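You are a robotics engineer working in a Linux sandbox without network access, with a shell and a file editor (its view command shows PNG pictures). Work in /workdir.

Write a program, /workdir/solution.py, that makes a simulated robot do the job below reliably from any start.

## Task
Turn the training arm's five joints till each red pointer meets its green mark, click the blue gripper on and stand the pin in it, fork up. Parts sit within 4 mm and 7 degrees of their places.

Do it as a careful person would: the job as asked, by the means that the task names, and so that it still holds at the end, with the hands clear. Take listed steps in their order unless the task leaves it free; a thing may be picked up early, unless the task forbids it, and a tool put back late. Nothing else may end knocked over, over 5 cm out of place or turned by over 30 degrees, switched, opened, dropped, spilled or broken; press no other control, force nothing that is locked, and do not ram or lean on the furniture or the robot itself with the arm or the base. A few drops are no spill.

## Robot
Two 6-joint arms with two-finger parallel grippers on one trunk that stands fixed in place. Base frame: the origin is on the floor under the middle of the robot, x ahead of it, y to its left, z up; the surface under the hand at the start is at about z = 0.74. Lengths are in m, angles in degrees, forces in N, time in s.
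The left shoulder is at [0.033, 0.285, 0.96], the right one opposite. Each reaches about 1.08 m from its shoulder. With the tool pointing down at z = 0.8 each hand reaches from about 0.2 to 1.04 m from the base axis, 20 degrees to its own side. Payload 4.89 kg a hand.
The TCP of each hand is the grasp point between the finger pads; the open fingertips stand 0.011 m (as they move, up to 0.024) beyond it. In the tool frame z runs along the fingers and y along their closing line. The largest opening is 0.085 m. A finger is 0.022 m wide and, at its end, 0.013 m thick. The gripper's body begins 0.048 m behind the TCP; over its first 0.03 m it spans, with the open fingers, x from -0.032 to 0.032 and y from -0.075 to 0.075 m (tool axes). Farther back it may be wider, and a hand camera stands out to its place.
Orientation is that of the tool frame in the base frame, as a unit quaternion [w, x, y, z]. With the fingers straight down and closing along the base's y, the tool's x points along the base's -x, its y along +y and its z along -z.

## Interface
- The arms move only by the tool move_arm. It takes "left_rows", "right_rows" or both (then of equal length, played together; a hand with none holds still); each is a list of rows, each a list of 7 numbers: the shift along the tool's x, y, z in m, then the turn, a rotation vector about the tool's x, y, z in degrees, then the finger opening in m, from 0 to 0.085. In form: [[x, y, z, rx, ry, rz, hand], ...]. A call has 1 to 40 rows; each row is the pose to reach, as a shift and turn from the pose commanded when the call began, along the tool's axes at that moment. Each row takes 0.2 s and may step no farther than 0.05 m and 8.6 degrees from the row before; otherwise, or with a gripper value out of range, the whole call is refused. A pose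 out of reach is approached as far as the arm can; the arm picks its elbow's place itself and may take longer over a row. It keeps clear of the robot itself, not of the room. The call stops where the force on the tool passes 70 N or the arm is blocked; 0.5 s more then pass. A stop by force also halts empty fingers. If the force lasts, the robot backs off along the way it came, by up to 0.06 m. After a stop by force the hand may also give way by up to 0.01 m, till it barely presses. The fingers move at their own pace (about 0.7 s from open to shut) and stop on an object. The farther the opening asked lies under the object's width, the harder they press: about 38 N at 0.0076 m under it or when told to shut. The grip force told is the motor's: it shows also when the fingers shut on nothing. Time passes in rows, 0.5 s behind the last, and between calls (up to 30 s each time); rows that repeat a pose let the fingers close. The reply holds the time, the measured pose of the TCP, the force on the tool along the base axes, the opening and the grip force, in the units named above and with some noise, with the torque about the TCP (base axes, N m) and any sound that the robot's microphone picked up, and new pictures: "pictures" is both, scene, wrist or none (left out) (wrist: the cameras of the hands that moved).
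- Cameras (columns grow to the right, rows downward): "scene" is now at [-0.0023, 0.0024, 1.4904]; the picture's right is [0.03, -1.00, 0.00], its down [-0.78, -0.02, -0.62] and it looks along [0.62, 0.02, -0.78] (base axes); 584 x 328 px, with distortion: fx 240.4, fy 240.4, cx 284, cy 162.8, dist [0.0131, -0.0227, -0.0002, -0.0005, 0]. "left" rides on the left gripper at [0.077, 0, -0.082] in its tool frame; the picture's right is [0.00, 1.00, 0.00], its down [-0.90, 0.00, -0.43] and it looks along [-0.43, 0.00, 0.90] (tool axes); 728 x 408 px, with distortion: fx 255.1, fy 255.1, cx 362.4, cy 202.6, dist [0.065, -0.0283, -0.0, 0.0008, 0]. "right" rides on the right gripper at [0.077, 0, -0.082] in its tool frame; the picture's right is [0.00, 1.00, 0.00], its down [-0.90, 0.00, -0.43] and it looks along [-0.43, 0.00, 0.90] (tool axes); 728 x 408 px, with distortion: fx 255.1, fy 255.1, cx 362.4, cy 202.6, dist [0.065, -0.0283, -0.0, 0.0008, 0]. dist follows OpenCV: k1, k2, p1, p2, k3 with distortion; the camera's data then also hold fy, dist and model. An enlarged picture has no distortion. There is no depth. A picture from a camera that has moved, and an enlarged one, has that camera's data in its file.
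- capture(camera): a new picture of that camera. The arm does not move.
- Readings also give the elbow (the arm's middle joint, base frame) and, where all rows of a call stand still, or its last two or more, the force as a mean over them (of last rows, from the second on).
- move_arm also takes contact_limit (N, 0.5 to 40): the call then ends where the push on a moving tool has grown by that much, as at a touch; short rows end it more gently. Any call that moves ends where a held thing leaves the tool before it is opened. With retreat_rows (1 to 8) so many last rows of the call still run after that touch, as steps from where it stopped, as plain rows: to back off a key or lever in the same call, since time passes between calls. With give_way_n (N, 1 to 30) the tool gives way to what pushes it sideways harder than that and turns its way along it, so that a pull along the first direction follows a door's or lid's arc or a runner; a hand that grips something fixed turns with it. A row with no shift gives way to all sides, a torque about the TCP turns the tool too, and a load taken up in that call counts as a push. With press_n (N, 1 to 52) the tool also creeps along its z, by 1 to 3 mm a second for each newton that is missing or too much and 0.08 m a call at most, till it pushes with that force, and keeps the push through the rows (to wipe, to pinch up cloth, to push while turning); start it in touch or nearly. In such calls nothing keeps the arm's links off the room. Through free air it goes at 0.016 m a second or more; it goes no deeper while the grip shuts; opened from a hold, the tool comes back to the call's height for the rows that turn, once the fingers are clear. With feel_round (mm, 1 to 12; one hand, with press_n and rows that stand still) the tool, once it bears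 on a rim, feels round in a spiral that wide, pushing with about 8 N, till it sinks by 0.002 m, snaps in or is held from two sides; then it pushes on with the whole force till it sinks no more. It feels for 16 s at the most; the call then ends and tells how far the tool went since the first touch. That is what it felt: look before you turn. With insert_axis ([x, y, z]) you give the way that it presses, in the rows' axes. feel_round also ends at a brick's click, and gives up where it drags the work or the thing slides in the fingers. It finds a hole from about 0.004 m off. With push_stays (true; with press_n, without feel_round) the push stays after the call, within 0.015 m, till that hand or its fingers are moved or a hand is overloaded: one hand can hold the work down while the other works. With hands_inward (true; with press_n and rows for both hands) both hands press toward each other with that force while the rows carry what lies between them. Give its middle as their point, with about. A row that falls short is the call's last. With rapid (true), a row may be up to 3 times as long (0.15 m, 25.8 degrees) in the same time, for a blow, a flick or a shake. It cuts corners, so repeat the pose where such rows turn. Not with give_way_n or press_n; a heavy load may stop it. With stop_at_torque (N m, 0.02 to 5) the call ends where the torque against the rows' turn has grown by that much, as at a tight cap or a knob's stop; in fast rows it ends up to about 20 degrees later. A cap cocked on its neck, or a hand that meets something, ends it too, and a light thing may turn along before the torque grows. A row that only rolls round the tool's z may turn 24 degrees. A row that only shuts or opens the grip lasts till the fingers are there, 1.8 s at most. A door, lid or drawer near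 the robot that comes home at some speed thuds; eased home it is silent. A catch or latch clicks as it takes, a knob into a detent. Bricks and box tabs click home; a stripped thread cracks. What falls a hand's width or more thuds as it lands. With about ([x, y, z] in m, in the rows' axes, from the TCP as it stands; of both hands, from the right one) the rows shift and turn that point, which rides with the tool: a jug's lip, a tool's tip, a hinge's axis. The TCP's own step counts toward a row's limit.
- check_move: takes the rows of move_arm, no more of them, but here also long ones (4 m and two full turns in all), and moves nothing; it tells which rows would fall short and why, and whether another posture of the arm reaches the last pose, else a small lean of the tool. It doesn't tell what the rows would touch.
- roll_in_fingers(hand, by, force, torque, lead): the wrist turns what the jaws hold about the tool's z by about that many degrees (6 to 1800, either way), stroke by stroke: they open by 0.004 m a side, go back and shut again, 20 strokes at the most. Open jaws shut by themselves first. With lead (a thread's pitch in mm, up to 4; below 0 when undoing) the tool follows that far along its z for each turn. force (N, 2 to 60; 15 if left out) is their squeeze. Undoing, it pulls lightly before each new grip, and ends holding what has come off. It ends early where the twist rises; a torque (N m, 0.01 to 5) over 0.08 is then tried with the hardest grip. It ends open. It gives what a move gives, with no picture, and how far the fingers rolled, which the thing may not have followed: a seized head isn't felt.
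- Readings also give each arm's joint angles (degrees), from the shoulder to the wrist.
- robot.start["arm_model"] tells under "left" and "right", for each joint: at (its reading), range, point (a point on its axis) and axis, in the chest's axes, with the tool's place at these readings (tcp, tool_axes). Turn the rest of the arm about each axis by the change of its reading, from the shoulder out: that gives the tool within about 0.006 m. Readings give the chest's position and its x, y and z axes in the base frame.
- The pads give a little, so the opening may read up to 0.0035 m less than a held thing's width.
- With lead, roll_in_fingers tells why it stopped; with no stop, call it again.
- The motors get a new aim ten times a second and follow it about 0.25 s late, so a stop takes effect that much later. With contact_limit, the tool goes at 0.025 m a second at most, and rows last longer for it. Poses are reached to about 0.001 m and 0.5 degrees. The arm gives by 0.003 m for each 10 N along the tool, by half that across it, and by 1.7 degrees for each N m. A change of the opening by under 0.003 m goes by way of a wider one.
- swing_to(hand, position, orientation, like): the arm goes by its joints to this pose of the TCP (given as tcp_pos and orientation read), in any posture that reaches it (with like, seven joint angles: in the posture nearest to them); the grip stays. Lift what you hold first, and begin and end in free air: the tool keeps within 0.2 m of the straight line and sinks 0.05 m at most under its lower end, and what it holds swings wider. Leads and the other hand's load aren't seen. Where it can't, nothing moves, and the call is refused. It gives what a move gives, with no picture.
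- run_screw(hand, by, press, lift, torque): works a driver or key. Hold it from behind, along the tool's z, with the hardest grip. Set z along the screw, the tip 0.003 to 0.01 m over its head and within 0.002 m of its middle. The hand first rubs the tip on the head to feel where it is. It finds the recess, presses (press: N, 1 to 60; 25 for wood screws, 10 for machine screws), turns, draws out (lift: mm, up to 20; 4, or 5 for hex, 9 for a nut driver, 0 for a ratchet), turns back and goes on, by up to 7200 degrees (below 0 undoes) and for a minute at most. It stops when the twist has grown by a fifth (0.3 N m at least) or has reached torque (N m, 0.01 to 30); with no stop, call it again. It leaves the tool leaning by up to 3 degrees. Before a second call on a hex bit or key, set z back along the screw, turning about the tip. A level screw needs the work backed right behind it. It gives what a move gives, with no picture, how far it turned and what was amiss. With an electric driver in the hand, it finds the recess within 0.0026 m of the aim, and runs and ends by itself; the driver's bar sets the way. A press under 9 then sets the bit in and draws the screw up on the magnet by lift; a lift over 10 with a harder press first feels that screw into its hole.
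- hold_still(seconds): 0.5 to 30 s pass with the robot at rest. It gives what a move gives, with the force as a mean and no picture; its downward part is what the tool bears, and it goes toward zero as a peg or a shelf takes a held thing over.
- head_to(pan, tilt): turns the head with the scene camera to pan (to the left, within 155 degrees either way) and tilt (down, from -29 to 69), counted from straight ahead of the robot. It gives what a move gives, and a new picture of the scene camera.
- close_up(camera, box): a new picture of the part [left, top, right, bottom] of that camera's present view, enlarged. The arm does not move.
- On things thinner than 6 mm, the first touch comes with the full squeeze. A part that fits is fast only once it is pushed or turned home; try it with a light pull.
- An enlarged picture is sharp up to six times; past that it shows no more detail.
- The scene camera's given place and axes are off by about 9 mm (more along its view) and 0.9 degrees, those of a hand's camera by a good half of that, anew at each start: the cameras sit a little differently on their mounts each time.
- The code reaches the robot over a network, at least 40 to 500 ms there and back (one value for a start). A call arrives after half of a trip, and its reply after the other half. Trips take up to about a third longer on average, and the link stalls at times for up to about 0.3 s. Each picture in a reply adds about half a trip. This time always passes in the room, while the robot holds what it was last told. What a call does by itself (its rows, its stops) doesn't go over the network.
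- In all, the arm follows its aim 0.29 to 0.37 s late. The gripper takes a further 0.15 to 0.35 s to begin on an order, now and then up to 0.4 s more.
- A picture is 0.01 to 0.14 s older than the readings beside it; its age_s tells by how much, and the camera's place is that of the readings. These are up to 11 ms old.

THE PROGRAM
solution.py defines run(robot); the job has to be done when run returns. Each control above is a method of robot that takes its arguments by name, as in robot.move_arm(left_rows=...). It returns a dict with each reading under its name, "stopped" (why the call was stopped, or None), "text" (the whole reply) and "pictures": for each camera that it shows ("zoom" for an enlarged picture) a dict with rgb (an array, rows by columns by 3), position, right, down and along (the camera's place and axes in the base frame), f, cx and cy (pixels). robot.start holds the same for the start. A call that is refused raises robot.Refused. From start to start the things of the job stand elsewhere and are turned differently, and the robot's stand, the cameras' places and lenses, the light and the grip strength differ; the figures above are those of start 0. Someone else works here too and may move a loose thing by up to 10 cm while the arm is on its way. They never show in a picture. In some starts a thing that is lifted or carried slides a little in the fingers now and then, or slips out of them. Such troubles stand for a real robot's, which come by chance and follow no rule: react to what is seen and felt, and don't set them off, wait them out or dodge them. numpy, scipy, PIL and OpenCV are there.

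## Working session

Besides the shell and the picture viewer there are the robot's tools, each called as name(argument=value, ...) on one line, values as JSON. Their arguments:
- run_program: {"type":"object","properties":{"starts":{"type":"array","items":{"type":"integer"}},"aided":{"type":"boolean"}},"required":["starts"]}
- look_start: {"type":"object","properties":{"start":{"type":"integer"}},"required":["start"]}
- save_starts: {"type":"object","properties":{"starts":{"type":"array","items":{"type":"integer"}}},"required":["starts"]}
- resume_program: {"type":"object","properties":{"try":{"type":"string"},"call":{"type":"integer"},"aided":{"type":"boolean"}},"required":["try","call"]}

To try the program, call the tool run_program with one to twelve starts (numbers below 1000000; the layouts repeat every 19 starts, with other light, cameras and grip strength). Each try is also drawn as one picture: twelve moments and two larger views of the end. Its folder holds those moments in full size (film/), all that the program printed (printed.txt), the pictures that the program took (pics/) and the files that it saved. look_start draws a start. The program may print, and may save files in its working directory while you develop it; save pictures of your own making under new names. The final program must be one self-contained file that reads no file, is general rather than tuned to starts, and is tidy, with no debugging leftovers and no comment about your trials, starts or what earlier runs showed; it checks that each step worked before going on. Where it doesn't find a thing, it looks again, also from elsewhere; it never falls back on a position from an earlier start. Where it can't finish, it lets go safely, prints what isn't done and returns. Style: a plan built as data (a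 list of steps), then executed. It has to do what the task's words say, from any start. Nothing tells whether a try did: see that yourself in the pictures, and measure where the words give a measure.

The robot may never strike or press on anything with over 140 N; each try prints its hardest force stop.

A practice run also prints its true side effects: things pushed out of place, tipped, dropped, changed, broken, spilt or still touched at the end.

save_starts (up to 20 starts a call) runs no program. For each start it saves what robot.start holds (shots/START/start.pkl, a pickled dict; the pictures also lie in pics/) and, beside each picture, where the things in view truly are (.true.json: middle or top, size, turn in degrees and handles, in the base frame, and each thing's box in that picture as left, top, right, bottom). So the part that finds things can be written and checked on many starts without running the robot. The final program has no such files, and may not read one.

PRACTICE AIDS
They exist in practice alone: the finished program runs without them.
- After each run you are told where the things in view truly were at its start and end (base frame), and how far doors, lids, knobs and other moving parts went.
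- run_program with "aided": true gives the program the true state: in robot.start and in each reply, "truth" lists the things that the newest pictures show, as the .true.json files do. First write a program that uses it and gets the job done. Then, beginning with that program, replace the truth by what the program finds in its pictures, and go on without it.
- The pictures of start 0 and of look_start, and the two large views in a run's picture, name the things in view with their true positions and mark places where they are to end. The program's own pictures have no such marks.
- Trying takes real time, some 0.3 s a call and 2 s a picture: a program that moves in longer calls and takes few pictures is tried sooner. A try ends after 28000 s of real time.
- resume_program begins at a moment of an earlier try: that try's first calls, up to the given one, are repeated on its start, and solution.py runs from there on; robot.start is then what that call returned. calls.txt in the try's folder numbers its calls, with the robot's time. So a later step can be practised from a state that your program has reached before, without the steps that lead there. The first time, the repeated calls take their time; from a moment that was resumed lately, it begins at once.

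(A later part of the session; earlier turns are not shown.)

```bash
cd /workdir; ls; ls runs | tail -30; wc -l src/*.py; cat src/e_job.py
```

```text
build.sh
dev
pics
runs
shots
solution.py
src
start0
tab.py
002_start1
003_start0
004_start0
005_start0
006_start0
007_start0
008_start0
009_start0
010_start0
010_start1
010_start10
010_start2
010_start3
010_start4
010_start5
010_start6
010_start7
010_start8
011_start0
012_start0
013_start4
014_start0
015_start0
016_start1
016_start4
016_start5
016_start6
  231 src/a_shapes.py
  214 src/b_vision.py
   81 src/c_find.py
  220 src/d_hand.py
  569 src/e_job.py
 1315 total
# ---------------------------------------------------------------- the job

class Job:
    """What is known of the bench, and the steps of the work."""

    TABLE = 0.74
    STAND_OFF = 0.06   # where a straight approach begins
    PLAY = 0.016       # how much wider than a thing the fingers open
    ON_MARK = 3.0      # degrees

    def __init__(self, robot):
        self.head = Head(robot)
        self.hands = [Hand(robot, "right"), Hand(robot, "left")]
        self.hand = self.hands[0]
        self.base = None
        self.angles = np.array(LEAFLET_ANGLES)
        self.mounted = []
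        self.loose = {}
        self.walls = np.zeros((0, 3))
        self.attempt = 0

    # what stands where

    @property
    def table(self):
        return self.TABLE if self.base is None else self.base[2, 3]

    def flange(self, angles=None):
        return link_poses(self.base, self.angles if angles is None else angles)[5]

    def arm(self, angles=None, base=None):
        """The training arm with what is mounted on it."""
        base, angles = self.base if base is None else base, self.angles if angles is None else angles
        flange = link_poses(base, angles)[5]
        return arm_solids(base, angles) + [
            solid for part in self.mounted for solid in placed(part.solids, flange @ part.seat)]

    def things(self, angles=None, without=None):
        return self.arm(angles) + [
            solid for name, solids in self.loose.items() if name != without for solid in solids]

    def obstacles(self, angles=None, without=None):
        return np.vstack([surface(self.things(angles, without)), surface(TRUNK, 0.06), self.walls])

    # getting about

    def route(self, goal, margin=0.0):
        """Poses along a free way for the working hand to the goal, or None."""
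        hand, obstacles, outline = self.hand, self.obstacles(), self.hand.outline()
        start, end = hand.solve(hand.aim, hand.joints), hand.solve(goal)

        def room(joints):
            return hand.room(joints, outline, obstacles, self.table)

        if start is None or room(end) <= margin:
            return None
        ends = [(hand.aim, room(start)), (goal, room(end))]
        stops = [start, end] + [via for via in hand.detours(hand.aim, start) + hand.detours(goal, end) if room(via) > 0]

        def leg(a, b, wanted):
            """The even way between two stops, slower where it is narrow; None if it is too narrow."""
            length, share, way = hand.span(a, b), 0.0, []
            while share < 1:
                joints = a + (b - a) * share
                way.append(hand.forward(joints)[0])
                gap = room(joints)
                if gap < min(wanted, *(least - 0.002 + apart(way[-1], pose)[0] / 8 for pose, least in ends)):
                    return None
                share += np.clip(gap, 0.006, 0.035) / length
            return way + [hand.forward(b)[0]]

        for wanted in (0.025, 0.01, 0.003):
            lengths, legs = norm(np.array(stops)[:, None] - stops, axis=2) + 5, {}
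            while (before := dijkstra(lengths, indices=0, return_predecessors=True)[1])[1] >= 0:
                hops = [(before[1], 1)]
                while hops[0][0]:
                    hops.insert(0, (before[hops[0][0]], hops[0][0]))
                for hop in sorted(set(hops) - set(legs), key=min):
                    legs[hop] = leg(stops[hop[0]], stops[hop[1]], wanted)
                    if not legs[hop]:
                        break
                else:
                    if hand.allowed([stops[b] for _, b in hops]):
                        return [pose for hop in hops for pose in legs[hop]][1:-1] + [goal]
                    hop = max(hops, key=lambda hop: lengths[hop])
                lengths[hop] = 0
        return None

    def travel(self, goal, margin=0.0):
        """Go to the goal; False, with nothing moved, if there is no free way."""
        way = self.route(goal, margin)
        if way and not self.hand.follow(way):
            raise Stuck(f"the {self.hand.name} hand was stopped on its way")
        return bool(way)

    def go(self, goal):
        if not self.travel(goal):
            raise Stuck(f"the {self.hand.name} hand has no free way")

    def stand_before(self, target, distance, bearing, slant):
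        """Bring the hand's camera as near to that viewpoint as it can get."""
        self.hand.set_fingers(Hand.WIDE)
        return any(self.travel(self.hand.viewpoint(target, distance + more, bearing * share, slant + other), 0.025)
                   for share in (1, 0.7, 0.4) for other in (0, -12, 12, -25) for more in (0, 0.04, 0.09))

    def use(self, hand):
        """Make this the working hand."""
        if hand is not self.hand:
            self.park()
            self.hand = hand
        if hand.base is None:
            self.calibrate()
        self.base = hand.base

    def park(self):
        if apart(self.hand.pose, self.hand.home)[0] > 0.02:
            self.go(self.hand.home)

    def clear_view(self):
        """Take both hands up and to the sides."""
        for hand in self.hands:
            raised = shift(max(0.0, self.TABLE + 0.38 - hand.aim[2, 3]) * Z) @ hand.aim
            if not hand.follow(line(hand.aim, raised, 0.035) + line(raised, hand.home, 0.035)):
                raise Stuck(f"the {hand.name} hand did not get to its side")

    # measuring the training arm

    def fit_arm(self, camera, views, place, angle, mount, **options):
        """Fit the arm to a camera's views; return its base, its angles and the camera's mount.

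        place and mount are spreads as (metres, degrees), angle in degrees.
        """
        def model(changes):
            for view in views:
                view.pose = view.given @ pose_of(camera.mount + changes[11:])
            return self.arm(self.angles + changes[6:11], self.base @ pose_of(changes[:6]))

        spread = np.r_[[place[0]] * 3, 0, 0, place[1], np.ones(5) * angle, np.repeat(mount, 3)]
        changes = fit(model, spread, views, **options)
        return self.base @ pose_of(changes[:6]), self.angles + changes[6:11], camera.mount + changes[11:]

    def link_support(self, views, link, angles):
        others = self.arm(angles)[len(arm_solids(self.base, angles)):]
        others += arm_solids(self.base, angles, [k for k in range(6) if k != link])
        return support(arm_solids(self.base, angles, [link]), views, others)

    def arm_views(self, camera):
        poses = link_poses(self.base, self.angles)
        tip = [poses[4][:3, 3], moved(poses[5], (0, 0, 0.07 + 0.04 * len(self.mounted)))]
        return [camera.view([pose[:3, 3] for pose in poses] + tip, 0.05), camera.view(tip, 0.03)]

    def middle(self):
        return np.mean([pose[:3, 3] for pose in link_poses(self.base, self.angles)], axis=0)

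    def find_arm(self):
        self.head.face(*[(0, 50), (20, 42), (-20, 42), (0, 62)][self.attempt % 4])
        solids = arm_solids(np.eye(4), self.angles)
        wide = self.head.view(BENCH, 0)
        for guess in likeliest(wide, solids, arm_guesses(wide, self.TABLE), 0.025)[:3]:
            self.base = guess
            views = self.arm_views(self.head)[:1]
            self.base = fitted(solids, guess, views, (0.01, 0.01, 0.004, 0, 0, 6), spans=(0.015,))
            if support(self.arm(), views) > 0.4:
                self.walls = leaflet_walls(wide, self.table, self.arm())
                return
        raise Stuck("the training arm is not to be seen")

    def calibrate(self):
        """Find the working hand's camera mount, and the arm, from views all round."""
        hand, views = self.hand, []
        for bearing, slant in ((0, 40), (55, 45), (20, 8), (-55, 45)):
            if self.stand_before(self.middle(), 0.27, bearing, slant):
                views += self.arm_views(hand)
                if len(views) == 2:
                    self.base = self.fit_arm(hand, views[:1], (0.015, 2), 0, (0, 0), spans=(0.04, 0.012))[0]
        if len(views) < 6:
            raise Stuck(f"the {hand.name} hand cannot get round the training arm")
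        self.base, _, hand.mount = self.fit_arm(hand, views[::2], (0.01, 2), 0, (0.005, 0.5), spans=(0.02, 0.008))
        self.base, self.angles, hand.mount = self.fit_arm(hand, views, (0.005, 1), 2, (0.003, 0.5))
        self.confirm_angles(views)
        hand.base = self.base

    def measure_arm(self):
        """Calibrate the first hand on the arm, and the head on what that hand found."""
        self.use(self.hands[0])
        self.park()
        views = self.arm_views(self.head)[:1]
        self.head.mount = self.fit_arm(self.head, views, (0, 0), 0, (0.006, 0.6), spans=(0.04, 0.012))[2]
        self.walls = leaflet_walls(self.head.view(BENCH, 0), self.table, self.arm())

    def confirm_angles(self, views, count=5):
        """Check the first joints by the links that they carry; where none is as thought, try all round."""
        for joint, name in enumerate(JOINTS[:count]):
            if not any(self.link_support(views, link, self.angles) > 0.5 for link in range(joint + 1, 6)):
                tries = [self.angles + change * np.eye(5)[joint] for change in sorted(range(-180, 180, 2), key=abs)]
                best = max(tries, key=lambda angles: self.link_support(views, joint + 1, angles))
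                if self.link_support(views, joint + 1, best) < 0.6:
                    raise Stuck(f"the {name} does not show clearly")
                self.angles = best
                self.angles = self.fit_arm(self.hand, views, (0.0004, 0.1), 2, (0, 0))[1]

    def read_arm(self, count=5):
        """Measure the joint angles, of which the first so many may have changed; return the views."""
        if not self.stand_before(self.middle(), 0.24, (0, 35, -35)[self.attempt % 3], 45):
            raise Stuck("there is no free place to look at the training arm from")
        views = self.arm_views(self.hand)
        spread = np.where(np.arange(5) < count, 3, 0.1)
        self.angles = self.fit_arm(self.hand, views, (0.0004, 0.1), spread, (0, 0), reaches=(0.006, 0.004) + FINE)[1]
        self.confirm_angles(views, count)
        return views

    # gripping

    def fits(self, hand, tool, width, obstacles, spare=0.0):
        """Whether the open hand has room at the pose, and on its way in from the stand-off."""
        fingers, stops = finger_solids(width + self.PLAY), []
        for back in np.linspace(0, self.STAND_OFF, 4):
            stops.append(hand.solve(backed(tool, back), stops[-1] if stops else None))
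            if hand.room(stops[-1], fingers, obstacles, self.table, spare) < 0.0025:
                return False
        return hand.allowed([stops[-1], stops[0]])

    def pick_one(self, options):
        """The first of the options; after setbacks, a later one."""
        some = list(islice(options, 1 + self.attempt // 2))
        return some[-1] if some else None

    def close_in(self, tool, width):
        """From the stand-off, go in and grip; return the force on the hand as it was in free air."""
        hand = self.hand
        hand.pause()
        free_force = hand.force
        if not hand.glide(tool, 0.004, contact_limit=6):
            raise Stuck("the fingers touched something on their way in")
        hand.settle(tool)
        hand.set_fingers(0)
        if abs(hand.width - width + 0.001) > 0.004:
            raise Stuck("the fingers did not close on what they should")
        return free_force

    def let_go(self, width):
        hand = self.hand
        hand.load = None
        hand.set_fingers(width + self.PLAY)
        hand.follow(line(hand.aim, backed(hand.aim, self.STAND_OFF), 0.008))

    # turning the joints

    def felt_angles(self, link, hold, guess):
        """The joint angles that the pose of the gripping hand implies."""
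        def miss(angles):
            off = vector_of(inv(link_poses(self.base, angles)[link] @ hold) @ self.hand.pose)
            return np.r_[off[:3] / MM, off[3:], (angles - guess) / 20]

        return least_squares(miss, guess).x

    def stroke(self, joint):
        """Grip the arm and lead the joint towards its mark, and the joints before it onto theirs."""
        self.use(self.hands[0])
        hand, (link, grip, most), frame = self.hand, HANDLES[joint], np.eye(4)
        start, goal = self.angles, self.angles.copy()
        goal[joint] -= start[joint] / np.ceil(abs(start[joint]) / most + 1e-9)
        if link == 5 and self.mounted:
            grip, frame = GRIPPER.grip, GRIPPER.seat
        else:
            goal[:joint] = MARKS[:joint]
        stages = np.linspace(start, goal, 4)
        links = [link_poses(self.base, angles)[link] @ frame for angles in stages]
        clouds = [self.obstacles(angles) for angles in stages]
        options = sorted(grasps(grip), key=lambda g: g.doubt + awkwardness([pose @ g.tool for pose in links]))
        choice = self.pick_one(g for g in options if all(
            self.fits(hand, pose @ g.tool, g.width, cloud) for pose, cloud in zip(links, clouds)))
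        if not choice:
            raise Stuck(f"there is no room to turn the {JOINTS[joint]}")
        grasp, width, _ = choice
        hand.set_fingers(width + self.PLAY)
        self.go(backed(links[0] @ grasp, self.STAND_OFF))
        free_force = self.close_in(links[0] @ grasp, width)

        lead = inv(link_poses(self.base, start)[link]) @ hand.aim
        asked = goal
        way = np.linspace(start, goal, 2 + int(np.abs(goal - start).max() / 2.5))[1:]
        for _ in range(4):
            poses = [link_poses(self.base, angles)[link] @ lead for angles in way]
            went = hand.follow(poses + poses[-1:] * 2, contact_limit=30)
            self.angles = self.felt_angles(link, frame @ grasp, goal)
            if not went:
                raise Stuck(f"the {JOINTS[joint]} resisted")
            if (np.abs(goal - self.angles) < (0.4, 0.4, 0.4, 0.7, 0.7)).all() or goal[joint]:
                break
            asked = asked + np.clip(0.7 * (goal - self.angles), -1.5, 1.5)
            way = [asked]
        hand.relax(free_force)
        self.let_go(width)
        self.read_arm(link)

    def turn_joint(self, last):
        """Bring the joints up to this one onto their marks."""
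        if self.attempt:
            self.read_arm()
        for _ in range(8):
            off = np.flatnonzero(np.abs(self.angles - MARKS)[:last + 1] > self.ON_MARK)
            if not len(off):
                return
            self.stroke(off[0])
        raise Stuck("a pointer stays off its mark")

    def offset(self):
        """How far the pin's seat is from where it is with every pointer on its mark."""
        return max(apart(self.flange() @ PIN.seat @ shift(z * Z), self.flange(MARKS) @ PIN.seat @ shift(z * Z))[0]
                   for z in (0, 0.035))

    def true_up(self):
        """Take out what the joints are still off by, all at once, with the flange in the fingers."""
        for _ in range(3):
            if self.offset() < 0.0012 and np.abs(self.angles - MARKS).max() < 1.0:
                break
            self.stroke(4)
        self.turn_joint(4)

    # finding the loose things

    def lookouts(self):
        """Cameras with a wide view of the bench, from one place after another."""
        self.park()
        for pan, tilt in ((0, 50), (10, 60)):
            self.head.face(pan, tilt)
            yield self.head, self.head.view(BENCH, 0)
        for x, y in ((0, 0.2), (0, -0.2), (-0.15, 0), (0.12, 0.05)):
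            spot = moved(self.base, (x, y, 0))
            if self.stand_before(spot, 0.38, -200 * y, 15):
                yield self.hand, self.hand.view(spot, 0.2)

    def spots_near(self, view, colour, least, most):
        """Places on the bench, round the arm, under patches of that colour and size."""
        found = spots(view, colour, self.table + 0.012, least, most) - 0.012 * Z
        distances = norm(found - self.base[:3, 3], axis=1)
        return [found[k] for k in np.argsort(distances)[:5] if distances[k] < 0.55]

    def find_block(self, camera, wide):
        self.loose.pop("block", None)
        for spot in self.spots_near(wide, "black", 0.04, 0.12):
            view = camera.view(spot + 0.02 * Z, 0.06)
            pose, share = best_match(view, BLOCK, turned_about(spot, whole=180), 0.015, self.arm())
            if share > SURE:
                self.loose["block"] = placed(BLOCK, pose)
                return pose
        return None

    def guesses(self, part, camera, wide):
        """For each place where the part may be, the poses to try there."""
        block = self.find_block(camera, wide)
        if part is GRIPPER:
            if block is not None:
                self.loose[PIN.name] = placed(PIN.solids, block)
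            places = self.spots_near(wide, "blue", 0.01, 0.05)
            yield from (turned_about(spot, whole=180) for spot in places)
        else:
            places = self.spots_near(wide, "other", 0.015, 0.05)
            for x in HOLES if block is not None else ():
                yield turned_about(moved(block, (x * MM, 0, HOLE_FLOOR)), whole=180)
        yield from ([pose for rest in part.rests for pose in turned_about(spot, rest)] for spot in places)

    def find(self, part):
        """Where the part is on the bench."""
        self.loose.pop(part.name, None)
        for camera, wide in self.lookouts():
            for poses in self.guesses(part, camera, wide):
                view = camera.view([moved(pose, (0, 0, part.seat[2, 3] / 3)) for pose in poses], 0.04)
                pose, share = best_match(view, part.solids, poses, 0.012, self.things())
                if share > SURE:
                    self.loose[part.name] = placed(part.solids, pose)
                    return pose
        raise Stuck(f"the {part.name} is not to be seen")

    # bringing a part to its seat

    def seats(self, part, angles=None):
        """The part's seat, both ways round."""
        return [self.flange(angles) @ part.seat @ turn(Z, yaw) for yaw in (0, 180)]

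    def ways_to_carry(self, part, pose, targets, hands, angles=None):
        """Hands and grasps with room both at the part and at one of the targets, the handiest first."""
        others = self.obstacles(angles, without=part.name)
        cloud = np.vstack([others, surface(placed(part.solids, pose))])
        options = list(product(hands, grasps(part.grip)))
        rated = [(25 * (hand.base is None) + grasp.doubt + awkwardness([pose @ grasp.tool, target @ grasp.tool]), k, t)
                 for k, (hand, grasp) in enumerate(options) for t, target in enumerate(targets)
                 if tilt_of(pose @ grasp.tool) < 80 and tilt_of(target @ grasp.tool) < 95]

        @cache
        def reaches(k, spare):
            return self.fits(options[k][0], pose @ options[k][1].tool, options[k][1].width, cloud, spare)

        for spare, (_, k, t) in product((0.012, 0.0), sorted(rated)):
            hand, grasp = options[k]
            if reaches(k, spare) and self.fits(hand, targets[t] @ grasp.tool, grasp.width, others, spare):
                yield hand, grasp, targets[t]

    def fetch(self, part, pose, targets):
        """Pick the part up so that it can be brought to one of the targets; return that one."""
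        hands = self.hands
        for _ in range(4):
            choice = self.pick_one(self.ways_to_carry(part, pose, targets, hands))
            if not choice:
                raise Stuck(f"there is no room to grip the {part.name}")
            hand, (grasp, width, _), target = choice
            self.use(hand)
            hand.set_fingers(width + self.PLAY)
            self.go(backed(pose @ grasp, self.STAND_OFF))
            view = hand.view(surface(self.loose[part.name]), 0.012)
            poses = [shift(pose[:3, 3]) @ turn(Z, yaw) @ shift(-pose[:3, 3]) @ pose for yaw in range(-84, 90, 12)]
            seen, share = best_match(view, part.solids, poses, 0.008, self.things(without=part.name))
            if share < SURE:
                raise Stuck(f"the {part.name} is no longer where it was")
            distance, angle = apart(pose, seen)
            pose, hands = seen, [hand]
            self.loose[part.name] = placed(part.solids, pose)
            if distance < 0.004 and angle < 8:
                break
        hand.follow(line(hand.aim, backed(pose @ grasp, self.STAND_OFF)))
        self.close_in(pose @ grasp, width)
        hand.load = part, inv(grasp)
        del self.loose[part.name]
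        hand.follow(line(hand.aim, shift(0.03 * Z) @ hand.aim, 0.003))
        self.check_load()
        return target

    def free_places(self, part, rests):
        """Poses for the part on bare bench, well away from everything, and handy for its seat."""
        cloud = np.vstack([self.obstacles(without=part.name), surface(self.arm(MARKS))])[:, :2]
        around = [moved(self.base, (x, y, 0)) for x in (-0.1, -0.03, 0.04) for y in (-0.24, -0.2, 0.2, 0.27)]
        around.sort(key=lambda spot: -min(0.13, norm(cloud - spot[:2], axis=1).min()))
        return [shift(spot) @ turn(Z, yaw) @ rest for spot in around[:3] for yaw in (90, 0, 180, 270) for rest in rests]

    def put_down(self, target):
        hand = self.hand
        part, held = hand.load
        tool = target @ inv(held)
        self.go(shift(0.03 * Z) @ tool)
        hand.glide(shift(0.003 * Z) @ tool, 0.002, contact_limit=4)
        hand.glide(shift(-0.002 * Z) @ tool, 0.0004, contact_limit=2)
        self.loose[part.name] = placed(part.solids, target)
        self.let_go(hand.width)

    def within_reach(self, part, pose):
        """Whether the part can be taken from there to its seat once the joints are on their marks."""
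        return any(self.ways_to_carry(part, pose, self.seats(part, MARKS), self.hands, MARKS))

    def make_room(self):
        """If the turned arm would hang over the blue gripper, set that aside first."""
        pose = self.find(GRIPPER)
        if not self.within_reach(GRIPPER, pose):
            self.put_down(self.fetch(GRIPPER, pose, self.free_places(GRIPPER, GRIPPER.rests[:1])))

    def check_load(self):
        hand = self.hand
        if hand.width < 0.008:
            part, hand.load = hand.load[0], None
            raise Stuck(f"the {part.name} slipped out of the fingers")

    def sight(self, seat, spread):
        """Measure, in one picture, the held part and its seat; return the seat."""
        hand = self.hand
        part, held = hand.load
        points = np.vstack([surface(placed(part.solids, hand.pose @ held)), moved(seat, (0, 0, -0.02))])
        view = hand.view(points, 0.012)
        self.check_load()
        pose = fitted(part.solids, hand.pose @ held, [view], spread, self.arm(), hand.pose,
                      reaches=(0.005, 0.004) + FINE)
        if support(placed(part.solids, pose), [view], self.arm()) < 0.5:
            raise Stuck(f"the {part.name} does not show clearly in the fingers")
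        hand.load = part, inv(hand.pose) @ pose
        near = self.arm()[len(arm_solids(self.base, self.angles, range(4))):]
        return fitted(placed(near, inv(seat)), seat, [view], (0.001, 0.001, 0.0002, 0, 0, 0), placed(part.solids, pose))

    def insert(self):
        """Lower the held part into its seat and let go."""
        hand = self.hand
        part = hand.load[0]

        def tool(seat, height):
            return seat @ shift(height * Z) @ inv(hand.load[1])

        seats = sorted(self.seats(part), key=lambda seat: awkwardness([tool(seat, 0)]))
        cloud = self.obstacles()
        seat = next((seat for seat in seats if self.fits(hand, tool(seat, 0), hand.width, cloud)
                     and self.travel(tool(seat, part.depth + 0.02))), None)
        if seat is None:
            raise Stuck(f"there is no room to bring the {part.name} to its seat")
        for gap in (0.005, 0.0025):
            seat = self.sight(seat, (0.002, 0.0004, 0.001, 0.5, 3, 0.5))
            hand.settle(tool(seat, part.depth + gap))
        seat = self.sight(seat, (0.001, 0.0004, 0.0005, 0.5, 1, 0.5))
        free_force = hand.force
        for _ in range(40):
            height = (inv(seat) @ hand.pose @ hand.load[1])[2, 3]
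            push = (hand.force - free_force) @ seat[:3, 2]
            if "snap" in hand.sounds or push > (3.5 if part is GRIPPER else 2.0) or height < -0.002:
                break
            step = 0.0005 if height < 0.002 else 0.001
            hand.nudge(tool(seat, height), shift(-step * seat[:3, 2]))
            self.check_load()
        if height > 0.002:
            hand.follow(line(hand.aim, tool(seat, part.depth + 0.01), 0.002))
            raise Stuck(f"the {part.name} caught on the way into its seat")
        self.let_go(hand.width)

    def sits(self, part, views):
        """Whether the views show the part home in its seat."""
        seat = self.flange() @ part.seat
        others = self.arm()[:-len(part.solids)]
        pose = fitted(part.solids, seat, views, (0.001, 0.001, 0.003, 2, 2, 4), others, seat)
        distance, angle = apart(seat, pose)
        return support(placed(part.solids, pose), views, others) > 0.5 and distance < 0.0025 and angle < 5

    def mount(self, part):
        if not self.hand.load:
            self.fetch(part, self.find(part), self.seats(part))
        self.insert()
        self.mounted.append(part)
        if not self.sits(part, self.read_arm()):
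            self.mounted.remove(part)
            raise Stuck(f"the {part.name} does not sit in its place")

    # setbacks

    def recover(self):
        """After a setback: with nothing held, open the fingers and draw back."""
        hand = self.hand
        if hand.load and hand.width < 0.008:
            hand.load = None
        if self.base is not None and not hand.load:
            self.let_go(hand.width)

    def carry_out(self, step):
        for self.attempt in range(step.tries):
            try:
                return step.action(self, *step.details)
            except Stuck as setback:
                print(f"While trying to {step.words}: {setback}.")
                self.recover()
        raise Stuck(f"no luck in {step.tries} tries")


Step = namedtuple("Step", "words action details tries", defaults=((), 4))

PLAN = [
    Step("take the hands out of view", Job.clear_view),
    Step("find the training arm", Job.find_arm),
    Step("measure the training arm", Job.measure_arm),
    Step("get the blue gripper out from under the arm's way", Job.make_room),
    *(Step(f"turn the {name} to its mark", Job.turn_joint, (joint,)) for joint, name in enumerate(JOINTS)),
    Step("true the joints up", Job.true_up),
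    Step("click the blue gripper on", Job.mount, (GRIPPER,), 8),
    Step("stand the pin in the gripper", Job.mount, (PIN,), 8),
    Step("take the hands clear", Job.park),
]


def run(robot):
    job = Job(robot)
    for index, step in enumerate(PLAN):
        try:
            job.carry_out(step)
        except (Stuck, robot.Refused) as reason:
            print(f"Stopped ({reason}). Not done: " + "; ".join(step.words for step in PLAN[index:]) + ".")
            return
    print("Done: the pointers are on their marks, the gripper is on and the pin stands in it.")
```

```bash
cd /workdir; cat src/a_shapes.py src/d_hand.py
```

```text
"""Turn the training arm to its marks, click the blue gripper on and stand the pin in it.

Things are measured by fitting their outlines to the edges in enlarged pictures.
Poses are 4 x 4 matrices in metres; shapes are given in millimetres.
"""
from collections import namedtuple
from functools import cache
from itertools import islice, product

import cv2
import numpy as np
from numpy.linalg import inv, norm
from scipy.optimize import least_squares
from scipy.sparse.csgraph import dijkstra
from scipy.spatial.transform import Rotation


class Stuck(Exception):
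    """A step cannot be carried out."""


# ---------------------------------------------------------------- poses

X, Y, Z = np.eye(3)
MM = 0.001


def shift(offset):
    pose = np.eye(4)
    pose[:3, 3] = offset
    return pose


def pose_of(vector):
    """The pose for a shift followed by a rotation vector in degrees."""
    pose = shift(vector[:3])
    pose[:3, :3] = cv2.Rodrigues(np.radians(np.array(vector[3:], float)))[0]
    return pose


def vector_of(pose):
    return np.r_[pose[:3, 3], np.degrees(Rotation.from_matrix(pose[:3, :3]).as_rotvec())]


def turn(axis, degrees):
    return pose_of([0, 0, 0, *(axis * degrees)])


def moved(pose, points):
    return np.asarray(points, float) @ pose[:3, :3].T + pose[:3, 3]


def apart(a, b):
    """Distance and angle between two poses."""
    step = vector_of(inv(a) @ b)
    return norm(step[:3]), norm(step[3:])


def line(start, end, step=0.02, degrees=5.0):
    """Poses along the straight way from start to end, without the start."""
    way = vector_of(inv(start) @ end)
    count = int(max(1, np.ceil(norm(way[:3]) / step), np.ceil(norm(way[3:]) / degrees)))
    return [start @ pose_of(way * k / count) for k in range(1, count + 1)]


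def backed(tool, distance):
    return tool @ shift(-distance * Z)


def tilt_of(tool):
    """Degrees by which a tool leans from pointing straight down."""
    return np.degrees(np.arccos(np.clip(-tool[2, 2], -1, 1)))


DOWN = turn(Y, 180)


def awkwardness(tools):
    """How far tool poses are from the handiest: straight down, with the camera towards the robot."""
    return max(map(tilt_of, tools)) + sum(0.1 * tilt_of(tool) + 0.05 * apart(DOWN, tool)[1] for tool in tools)


# ---------------------------------------------------------------- shapes

# A solid is the unit cylinder or cube under an affine map. `edges` names those that show well:
# "side", "top", "foot" and, only where they stand against the background, "outline".
Solid = namedtuple("Solid", "round map edges")


def _solid(is_round, half_x, half_y, low, high, edges, at):
    stretch = np.diag([half_x * MM, half_y * MM, (high - low) / 2 * MM, 1])
    return Solid(is_round, shift(np.r_[at, (low + high) / 2] * MM) @ stretch, edges.split())


def cylinder(radius, low, high, edges="", at=(0, 0)):
    return _solid(True, radius, radius, low, high, edges, at)


def cuboid(half_x, half_y, low, high, edges="", at=(0, 0)):
    return _solid(False, half_x, half_y, low, high, edges, at)


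def placed(solids, pose):
    return [Solid(s.round, pose @ s.map, s.edges) for s in solids]


def surface(solids, spacing=0.006):
    """Points spread over the solids' surfaces."""
    clouds = []
    for solid in solids:
        counts = np.ceil(2 * norm(solid.map[:3, :3], axis=0) / spacing).astype(int) + 1
        grid = np.stack(np.meshgrid(*(np.linspace(-1, 1, n) for n in counts)), -1).reshape(-1, 3)
        grid = grid[np.abs(grid).max(1) == 1]
        if solid.round:
            grid[:, :2] *= (np.abs(grid[:, :2]).max(1) / (norm(grid[:, :2], axis=1) + 1e-9))[:, None]
        clouds.append(moved(solid.map, grid))
    return np.vstack(clouds)


def _housing(radius, dial, height):
    solids = [cylinder(radius, -14, 15, "side"), cylinder(dial, 15, 18.6, "top foot"),
              cylinder(radius - 4, -18, -14)]
    return placed(solids, shift(height * MM * Z) @ turn(Y, 90))


def _hub(radius):
    return placed([cylinder(radius, -16, 15, "side"), cylinder(radius - 4, 15, 20)], turn(Y, 90))


# The training arm from the base plate outwards; x of a link runs along its hinge.
LINKS = [
    [cuboid(64.5, 64.5, 0, 8.2, "top"), cylinder(47.9, 8, 20, "top"), cylinder(31, 20, 40),
     cylinder(14, 40, 80)]
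    + [cylinder(4.65, 8.2, 13.6, "side outline", at) for at in product((-53, 53), repeat=2)],
    _housing(25, 36.8, 0),
    _hub(23) + [cylinder(14, 0, 120, "side")] + _housing(22, 33.9, 120),
    _hub(20) + [cylinder(12, 0, 120, "side")] + _housing(19, 30.9, 120),
    _hub(17) + [cylinder(12.5, 0, 33, "side"), cylinder(18.5, 33, 36, "top foot"),
                cylinder(11, 36, 44, "side")],
    [cuboid(9.8, 16.5, 44.4, 57.5, "outline"), cuboid(5.2, 5.2, 57.5, 67.7, "side top")],
]
JOINTS = ["turret", "shoulder", "elbow", "wrist", "flange"]
SHOULDER_HEIGHT = 0.0959
DETENT = 15.0
# Joint angles count from where the pointer meets its mark. The leaflet's first picture
# serves as the first guess at them.
LEAFLET_ANGLES = (-45.0, 60.0, -60.0, 120.0, 90.0)
MARKS = np.zeros(5)


def link_poses(base, angles):
    turret = base @ turn(Z, angles[0] + 180) @ shift(SHOULDER_HEIGHT * Z)
    upper = turret @ shift((0.04, 0, 0)) @ turn(X, angles[1] - 30)
    fore = upper @ shift((0.04, 0, 0.12)) @ turn(X, angles[2] + 150)
    wrist = fore @ shift((0.04, 0, 0.12)) @ turn(X, angles[3] - 120)
    return [base, turret, upper, fore, wrist, wrist @ turn(Z, angles[4])]


def arm_solids(base, angles, links=range(6)):
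    poses = link_poses(base, angles)
    return [solid for k in links for solid in placed(LINKS[k], poses[k])]


# How a thing is gripped: its widths across x and y (0 where it is not), the height above which
# the fingertips stay, the leans of the tool from its z, and how far the tips reach past that axis.
Grip = namedtuple("Grip", "widths pinch leans bites")
FOREARM_GRIP = Grip((0.024, 0), 0.052, np.r_[-120:-59:7.5, 60:121:7.5], (0.014, 0.009))
FLANGE_GRIP = Grip((0.020, 0.033), 0.042, range(-90, 91, 15), (0.014,))

# seat: its place on the flange. depth: how far it sinks into that. rests: the ways it can lie on
# a table, the usual one first.
Part = namedtuple("Part", "name solids seat depth grip rests")

GRIPPER = Part(
    "blue gripper",
    [cuboid(20.7, 12.2, 0, 21.8, "outline"), cuboid(12.25, 10.3, 21.8, 37.3, "side top"),
     cuboid(3.3, 5.8, 21.8, 27.6, "side top", (15.5, 0)),
     cuboid(3.3, 5.8, 21.8, 27.6, "side top", (-15.5, 0)), cylinder(7.8, 37.3, 37.32, "top")],
    shift(0.058 * Z) @ turn(Z, 90), 0.010,
    Grip((0.042, 0.025), 0.005, range(-180, 180, 15), (0.014, 0.008, 0.002)),
    [np.eye(4), pose_of([0, 0.015, 0.0122, 90, 0, 0]), pose_of([-0.015, 0, 0.0207, 0, 90, 0]),
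     pose_of([0, 0, 0.0373, 180, 0, 0])])
PIN = Part(
    "pin",
    [cylinder(6, 1, 16.5, "side foot"), cylinder(9, 16.9, 20.7, "side top foot"),
     cylinder(6.6, 23, 28, "side"), cylinder(8.8, 30.3, 37.7, "side top foot"),
     cylinder(5.5, 40, 47, "side"), cylinder(8.7, 48.5, 52, "side foot"),
     cuboid(2, 5.5, 52, 67.8, "outline", (5.5, 0)), cuboid(2, 5.5, 52, 67.8, "outline", (-5.5, 0))],
    GRIPPER.seat @ shift(0.022 * Z), 0.0155,
    Grip((0.018, 0.018), 0.028, range(-60, 61, 15), (0.014, 0.001)),
    [np.eye(4)] + [pose_of([-0.034, 0, 0.009, 0, 90, 0]) @ turn(Z, roll) for roll in (0, 45, 90, 135)])
# For each joint: the link that is gripped to turn it, how, and by how many degrees at a stroke.
HANDLES = [(3, FOREARM_GRIP, 65)] * 3 + [(5, FLANGE_GRIP, 65), (5, FLANGE_GRIP, 100)]
HOLES = (0, -30, 30)
HOLE_FLOOR = 0.004
BLOCK = [cuboid(49.9, 30, 0, 18, "side top")] + [
    cylinder(6.5, 18, 18.02, "top", (x, 0)) for x in HOLES[1:]]


def fingertip(opening):
    """How far the fingertips stand beyond the TCP."""
    return 0.011 + 0.013 * np.sqrt(max(0.0, 1 - (opening / 0.085) ** 2))


def finger_solids(opening):
    half, tip = opening / 2 / MM, fingertip(opening) / MM
    return [solid for side in (-1, 1) for solid in (
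        cuboid(11, 6.5, tip - 36, tip, at=(0, side * (half + 6.5))),
        cuboid(15, 16, -60, tip - 36, at=(0, side * (half + 16))))]


# The gripper's body, its stem, the hand camera and the plug opposite.
HAND_BODY = [cuboid(32, 75, -90, -48), cuboid(42, 42, -200, -80), cuboid(36, 22, -125, -70, at=(72, 0)),
             cuboid(16, 20, -122, -80, at=(-52, 0))]
BENCH = [(0.2, 0.45, 0.74), (0.2, -0.5, 0.74), (1.05, 0, 0.74), (0.9, 0, 1.0)]
TRUNK = [cuboid(90, 150, 800, 1550)]


Grasp = namedtuple("Grasp", "tool width doubt")


def grasps(grip):
    """Tool poses in the frame of the gripped thing; narrow and deep ones are least in doubt."""
    for yaw, lean, bite in product((0, 90, 180, 270), grip.leans, grip.bites):
        width = grip.widths[yaw % 180 == 0]
        if width:
            height = grip.pinch + np.abs(turn(Y, lean)[2, [2, 0]]) @ (bite, 0.011)
            tool = shift(height * Z) @ turn(Z, yaw) @ turn(Y, lean) @ DOWN
            yield Grasp(backed(tool, fingertip(width) - bite), width, 400 * width - 3000 * bite)


# ---------------------------------------------------------------- the robot

class Camera:
    """One of the robot's cameras, with the correction of its mount found so far."""

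    def __init__(self, robot, name):
        self.robot, self.name = robot, name
        self.lens = robot.start["pictures"][name]
        self.mount = np.zeros(6)
        self.base = None   # the training arm's base plate as this camera places it, once calibrated

    def enlarged(self, given, points, margin, cover=()):
        """A View of the points and a margin in metres round them, from the camera's given pose."""
        local = moved(inv(given @ pose_of(self.mount)), np.reshape(points, (-1, 3)))
        depth = np.maximum(local[:, 2:], 0.03)
        focal, size = self.lens["f"], np.array(self.lens["rgb"].shape[1::-1])
        pixels = local[:, :2] / depth * focal + (self.lens["cx"], self.lens["cy"])
        low, high = (pixels - margin * focal / depth).min(0), (pixels + margin * focal / depth).max(0)
        extent = size * np.clip(((high - low) / size).max(), 1 / 6, 1)
        corner = np.clip((low + high - extent) / 2, 0, size - extent)
        reply = self.robot.close_up(camera=self.name, box=[int(v) for v in np.r_[corner, corner + extent]])
        return View(reply["pictures"]["zoom"], self.mount, cover)


class Head(Camera):
    def __init__(self, robot):
        super().__init__(robot, "scene")
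        self.given = camera_pose(self.lens)

    def face(self, pan, tilt):
        self.given = camera_pose(self.robot.head_to(pan=pan, tilt=tilt)["pictures"]["scene"])

    def view(self, points, margin):
        return self.enlarged(self.given, points, margin)


class Hand(Camera):
    """An arm with its gripper and camera."""

    WIDE = 0.085
    REAL_JOINTS = [0, 1, 3, 4, 5, 6]
    EASY = np.array([(-120, -80, 14, 15, 25, -168), (120, 100, 155, 235, 155, 168)])
    LINK_RADIUS = 0.07
    GIVE = np.array([0.00015, 0.00015, 0.0003])

    def __init__(self, robot, name):
        super().__init__(robot, name)
        model = robot.start["arm_model"][name]
        chest = shift(robot.start["chest position"])
        chest[:3, :3] = np.transpose(robot.start["chest axes"])
        self.rest, self.range, self.points, self.axes = (
            np.array(model[key], float)[self.REAL_JOINTS] for key in ("at", "range", "point", "axis"))
        self.points, self.axes = moved(chest, self.points), self.axes @ chest[:3, :3].T
        self.tool = shift(model["tcp"])
        self.tool[:3, :3] = Rotation.from_matrix(np.transpose(model["tool_axes"])).as_matrix()
        self.tool = chest @ self.tool
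        self.sounds = []
        self.note(robot.start)
        self.aim, self.opening = self.pose, self.WIDE
        self.eye = inv(self.pose) @ camera_pose(self.lens)
        self.home = shift((0.36, np.sign(self.points[0, 1]) * 0.55, 1.17)) @ DOWN
        self.load = None   # (part, its pose in the tool's frame)

    def note(self, reply):
        w, x, y, z = reply[self.name + "_orientation"]
        self.pose = shift(reply[self.name + "_tcp_pos"])
        self.pose[:3, :3] = Rotation.from_quat([x, y, z, w]).as_matrix()
        self.joints = np.array(reply[self.name + "_joint angles"], float)[self.REAL_JOINTS]
        self.force = np.array(reply[self.name + "_contact_force"], float)
        self.width = reply[self.name + "_width"]
        self.rested = False
        for text in reply["text"].splitlines():
            if text.startswith("heard:"):
                self.sounds += text[6:].replace(",", " ").split()

    # kinematics

    def forward(self, joints):
        """The tool's pose, and a point on each joint's axis with that axis."""
        pose, points, axes = np.eye(4), [], []
        for point, axis, angle in zip(self.points, self.axes, joints - self.rest):
            points.append(pose[:3, :3] @ point + pose[:3, 3])
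            axes.append(pose[:3, :3] @ axis)
            about = turn(axis, angle)
            about[:3, 3] = point - about[:3, :3] @ point
            pose = pose @ about
        return pose @ self.tool, np.array(points), np.array(axes)

    def solve(self, goal, near=None):
        """Joint angles that reach the goal, or None."""
        joints = (self.rest if near is None else near).copy()
        for _ in range(25):
            tool, points, axes = self.forward(joints)
            miss = np.r_[goal[:3, 3] - tool[:3, 3], 0.3 * cv2.Rodrigues(goal[:3, :3] @ tool[:3, :3].T)[0].ravel()]
            if norm(miss) < 1e-4:
                return joints
            slopes = np.vstack([np.cross(axes, tool[:3, 3] - points).T, 0.3 * axes.T])
            step = np.degrees(np.linalg.solve(slopes.T @ slopes + 1e-4 * np.eye(6), slopes.T @ miss))
            joints = np.clip(joints + step * min(1, 25 / np.abs(step).max()), *self.range.T)
        return None

    def room(self, joints, solids, obstacles, floor, spare=0.0):
        """The least gap from the obstacles or the floor to these solids on the tool, or to the rest of
        the hand and arm grown by spare."""
        if joints is None or (joints < self.EASY[0]).any() or (joints > self.EASY[1]).any():
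            return -1.0
        tool, points, _ = self.forward(joints)
        local = moved(inv(tool), obstacles)
        local = np.vstack([local[(np.abs(local + 0.08 * Z) < 0.17).all(1)], (1, 1, 1)])
        gaps = []
        for index, solid in enumerate(HAND_BODY + solids):
            half, upward = norm(solid.map[:3, :3], axis=0), (tool @ solid.map)[2]
            offsets = np.abs((local - solid.map[:3, 3]) @ (solid.map[:3, :3] / half)) - half
            gap = min(np.sqrt((np.maximum(offsets, 0) ** 2).sum(1).min()), upward[3] - np.abs(upward[:3]).sum() - floor)
            gaps.append(gap - spare * (index < len(HAND_BODY)))
        for a, b in zip(points[2:], points[3:]):
            share = np.clip((obstacles - a) @ (b - a) / ((b - a) @ (b - a)), 0, 1)
            gap = min(norm(obstacles - a - share[:, None] * (b - a), axis=1).min(), b[2] - floor)
            gaps.append(gap - self.LINK_RADIUS - spare)
        return min(*gaps, 0.04)

    def span(self, start, end):
        """How long the even way between two sets of joint angles is, with a degree counted as 5 mm."""
        tools = [self.forward(joints)[0] for joints in np.linspace(start, end, 5)]
        return 4 * (np.array([apart(a, b) for a, b in zip(tools, tools[1:])]) * (1, 0.005)).max() + 1e-6

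    def detours(self, pose, joints):
        """Joint angles of places to pass through near a pose: drawn back, raised or moved aside."""
        poses = [shift(up * Z) @ backed(pose, back) for back, up in (
            (0.04, 0), (0.08, 0), (0.15, 0), (0, 0.06), (0, 0.13), (0, 0.21), (0.1, 0.2))]
        poses += [shift(side * axis + up * Z) @ pose
                  for axis, side, up in product((X, Y), (-0.07, 0.07), (0.01, 0.18))]
        found = [self.solve(via, joints) for via in poses]
        return [via for via in found if via is not None] + [joints - (0, lift, 0, 0, 0, 0) for lift in (5, 12, 22)]

    def allowed(self, stops):
        """Whether the robot finds the way from here through these joint angles clear of its own body."""
        stops = [self.joints, *stops]
        way = [joints for a, b in zip(stops, stops[1:]) for joints in np.linspace(a, b, 2 + int(self.span(a, b) / 0.2))[1:]]
        rows = self.rows([self.forward(joints)[0] for joints in way[:40]])
        try:
            return "fall short" not in self.robot.check_move(**{self.name + "_rows": rows})["text"]
        except self.robot.Refused:
            return False

    # motion

    def rows(self, poses):
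        return [[*map(float, vector_of(inv(self.aim) @ pose)), float(self.opening)] for pose in poses]

    def follow(self, poses, **options):
        """Play the poses; False if the move was stopped or fell short."""
        self.sounds = []
        for first in range(0, len(poses), 40):
            some = poses[first:first + 40]
            reply = self.robot.move_arm(**{self.name + "_rows": self.rows(some)}, **options)
            self.note(reply)
            if reply["stopped"] or apart(self.pose, some[-1])[0] > 0.012:
                self.aim = self.pose
                return False
            self.aim = some[-1]
        return True

    def glide(self, goal, step=0.015, **options):
        """Go straight to the goal, keeping the offset by which the arm now follows its aim."""
        return self.follow(line(self.aim, self.aim @ inv(self.pose) @ goal, step), **options)

    def nudge(self, goal, ahead=np.eye(4)):
        """Make up for most of the way from the measured pose to the goal, plus a step ahead; then rest."""
        aim = ahead @ self.aim @ pose_of(0.6 * vector_of(inv(self.pose) @ goal))
        self.follow(line(self.aim, aim, 0.005, 2) + [aim] * 3)

    def settle(self, goal, within=0.0005):
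        """Bring the measured pose onto a goal in free air."""
        if apart(self.pose, goal)[0] > 0.003:
            self.glide(goal, 0.005)
        for _ in range(4):
            distance, angle = apart(self.pose, goal)
            if distance < within and angle < 0.4:
                break
            self.nudge(goal)

    def relax(self, free_force):
        """Give way until the hand no longer pushes on what it grips."""
        for _ in range(3):
            push = (self.force - free_force) @ self.pose[:3, :3]
            if norm(push) < 2:
                break
            self.follow([self.aim @ shift(np.clip(push * self.GIVE, -0.003, 0.003))] * 4)

    def set_fingers(self, opening):
        opening = float(np.clip(opening, 0, self.WIDE))
        if opening != self.opening:
            self.opening = opening
            self.follow([self.aim])

    def pause(self):
        self.note(self.robot.hold_still(seconds=0.5))
        self.rested = True

    def outline(self):
        """The solids that ride on the tool."""
        return finger_solids(self.width) + (placed(self.load[0].solids, self.load[1]) if self.load else [])

    # looking

    def viewpoint(self, target, distance, bearing, slant):
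        """The tool's pose that has the target in the camera's picture, clear of the fingers,
        seen along a bearing and slant degrees off plumb."""
        sight = self.eye @ turn(X, 13)
        tool = turn(Z, bearing) @ turn(Y, np.degrees(np.arccos(sight[2, 2])) - slant) @ DOWN
        eye = tool @ sight
        return shift(target - distance * eye[:3, 2] - eye[:3, 3]) @ tool

    def view(self, points, margin):
        if not self.rested:
            self.pause()
        return self.enlarged(self.pose @ self.eye, points, margin, placed(finger_solids(self.width), self.pose))
```

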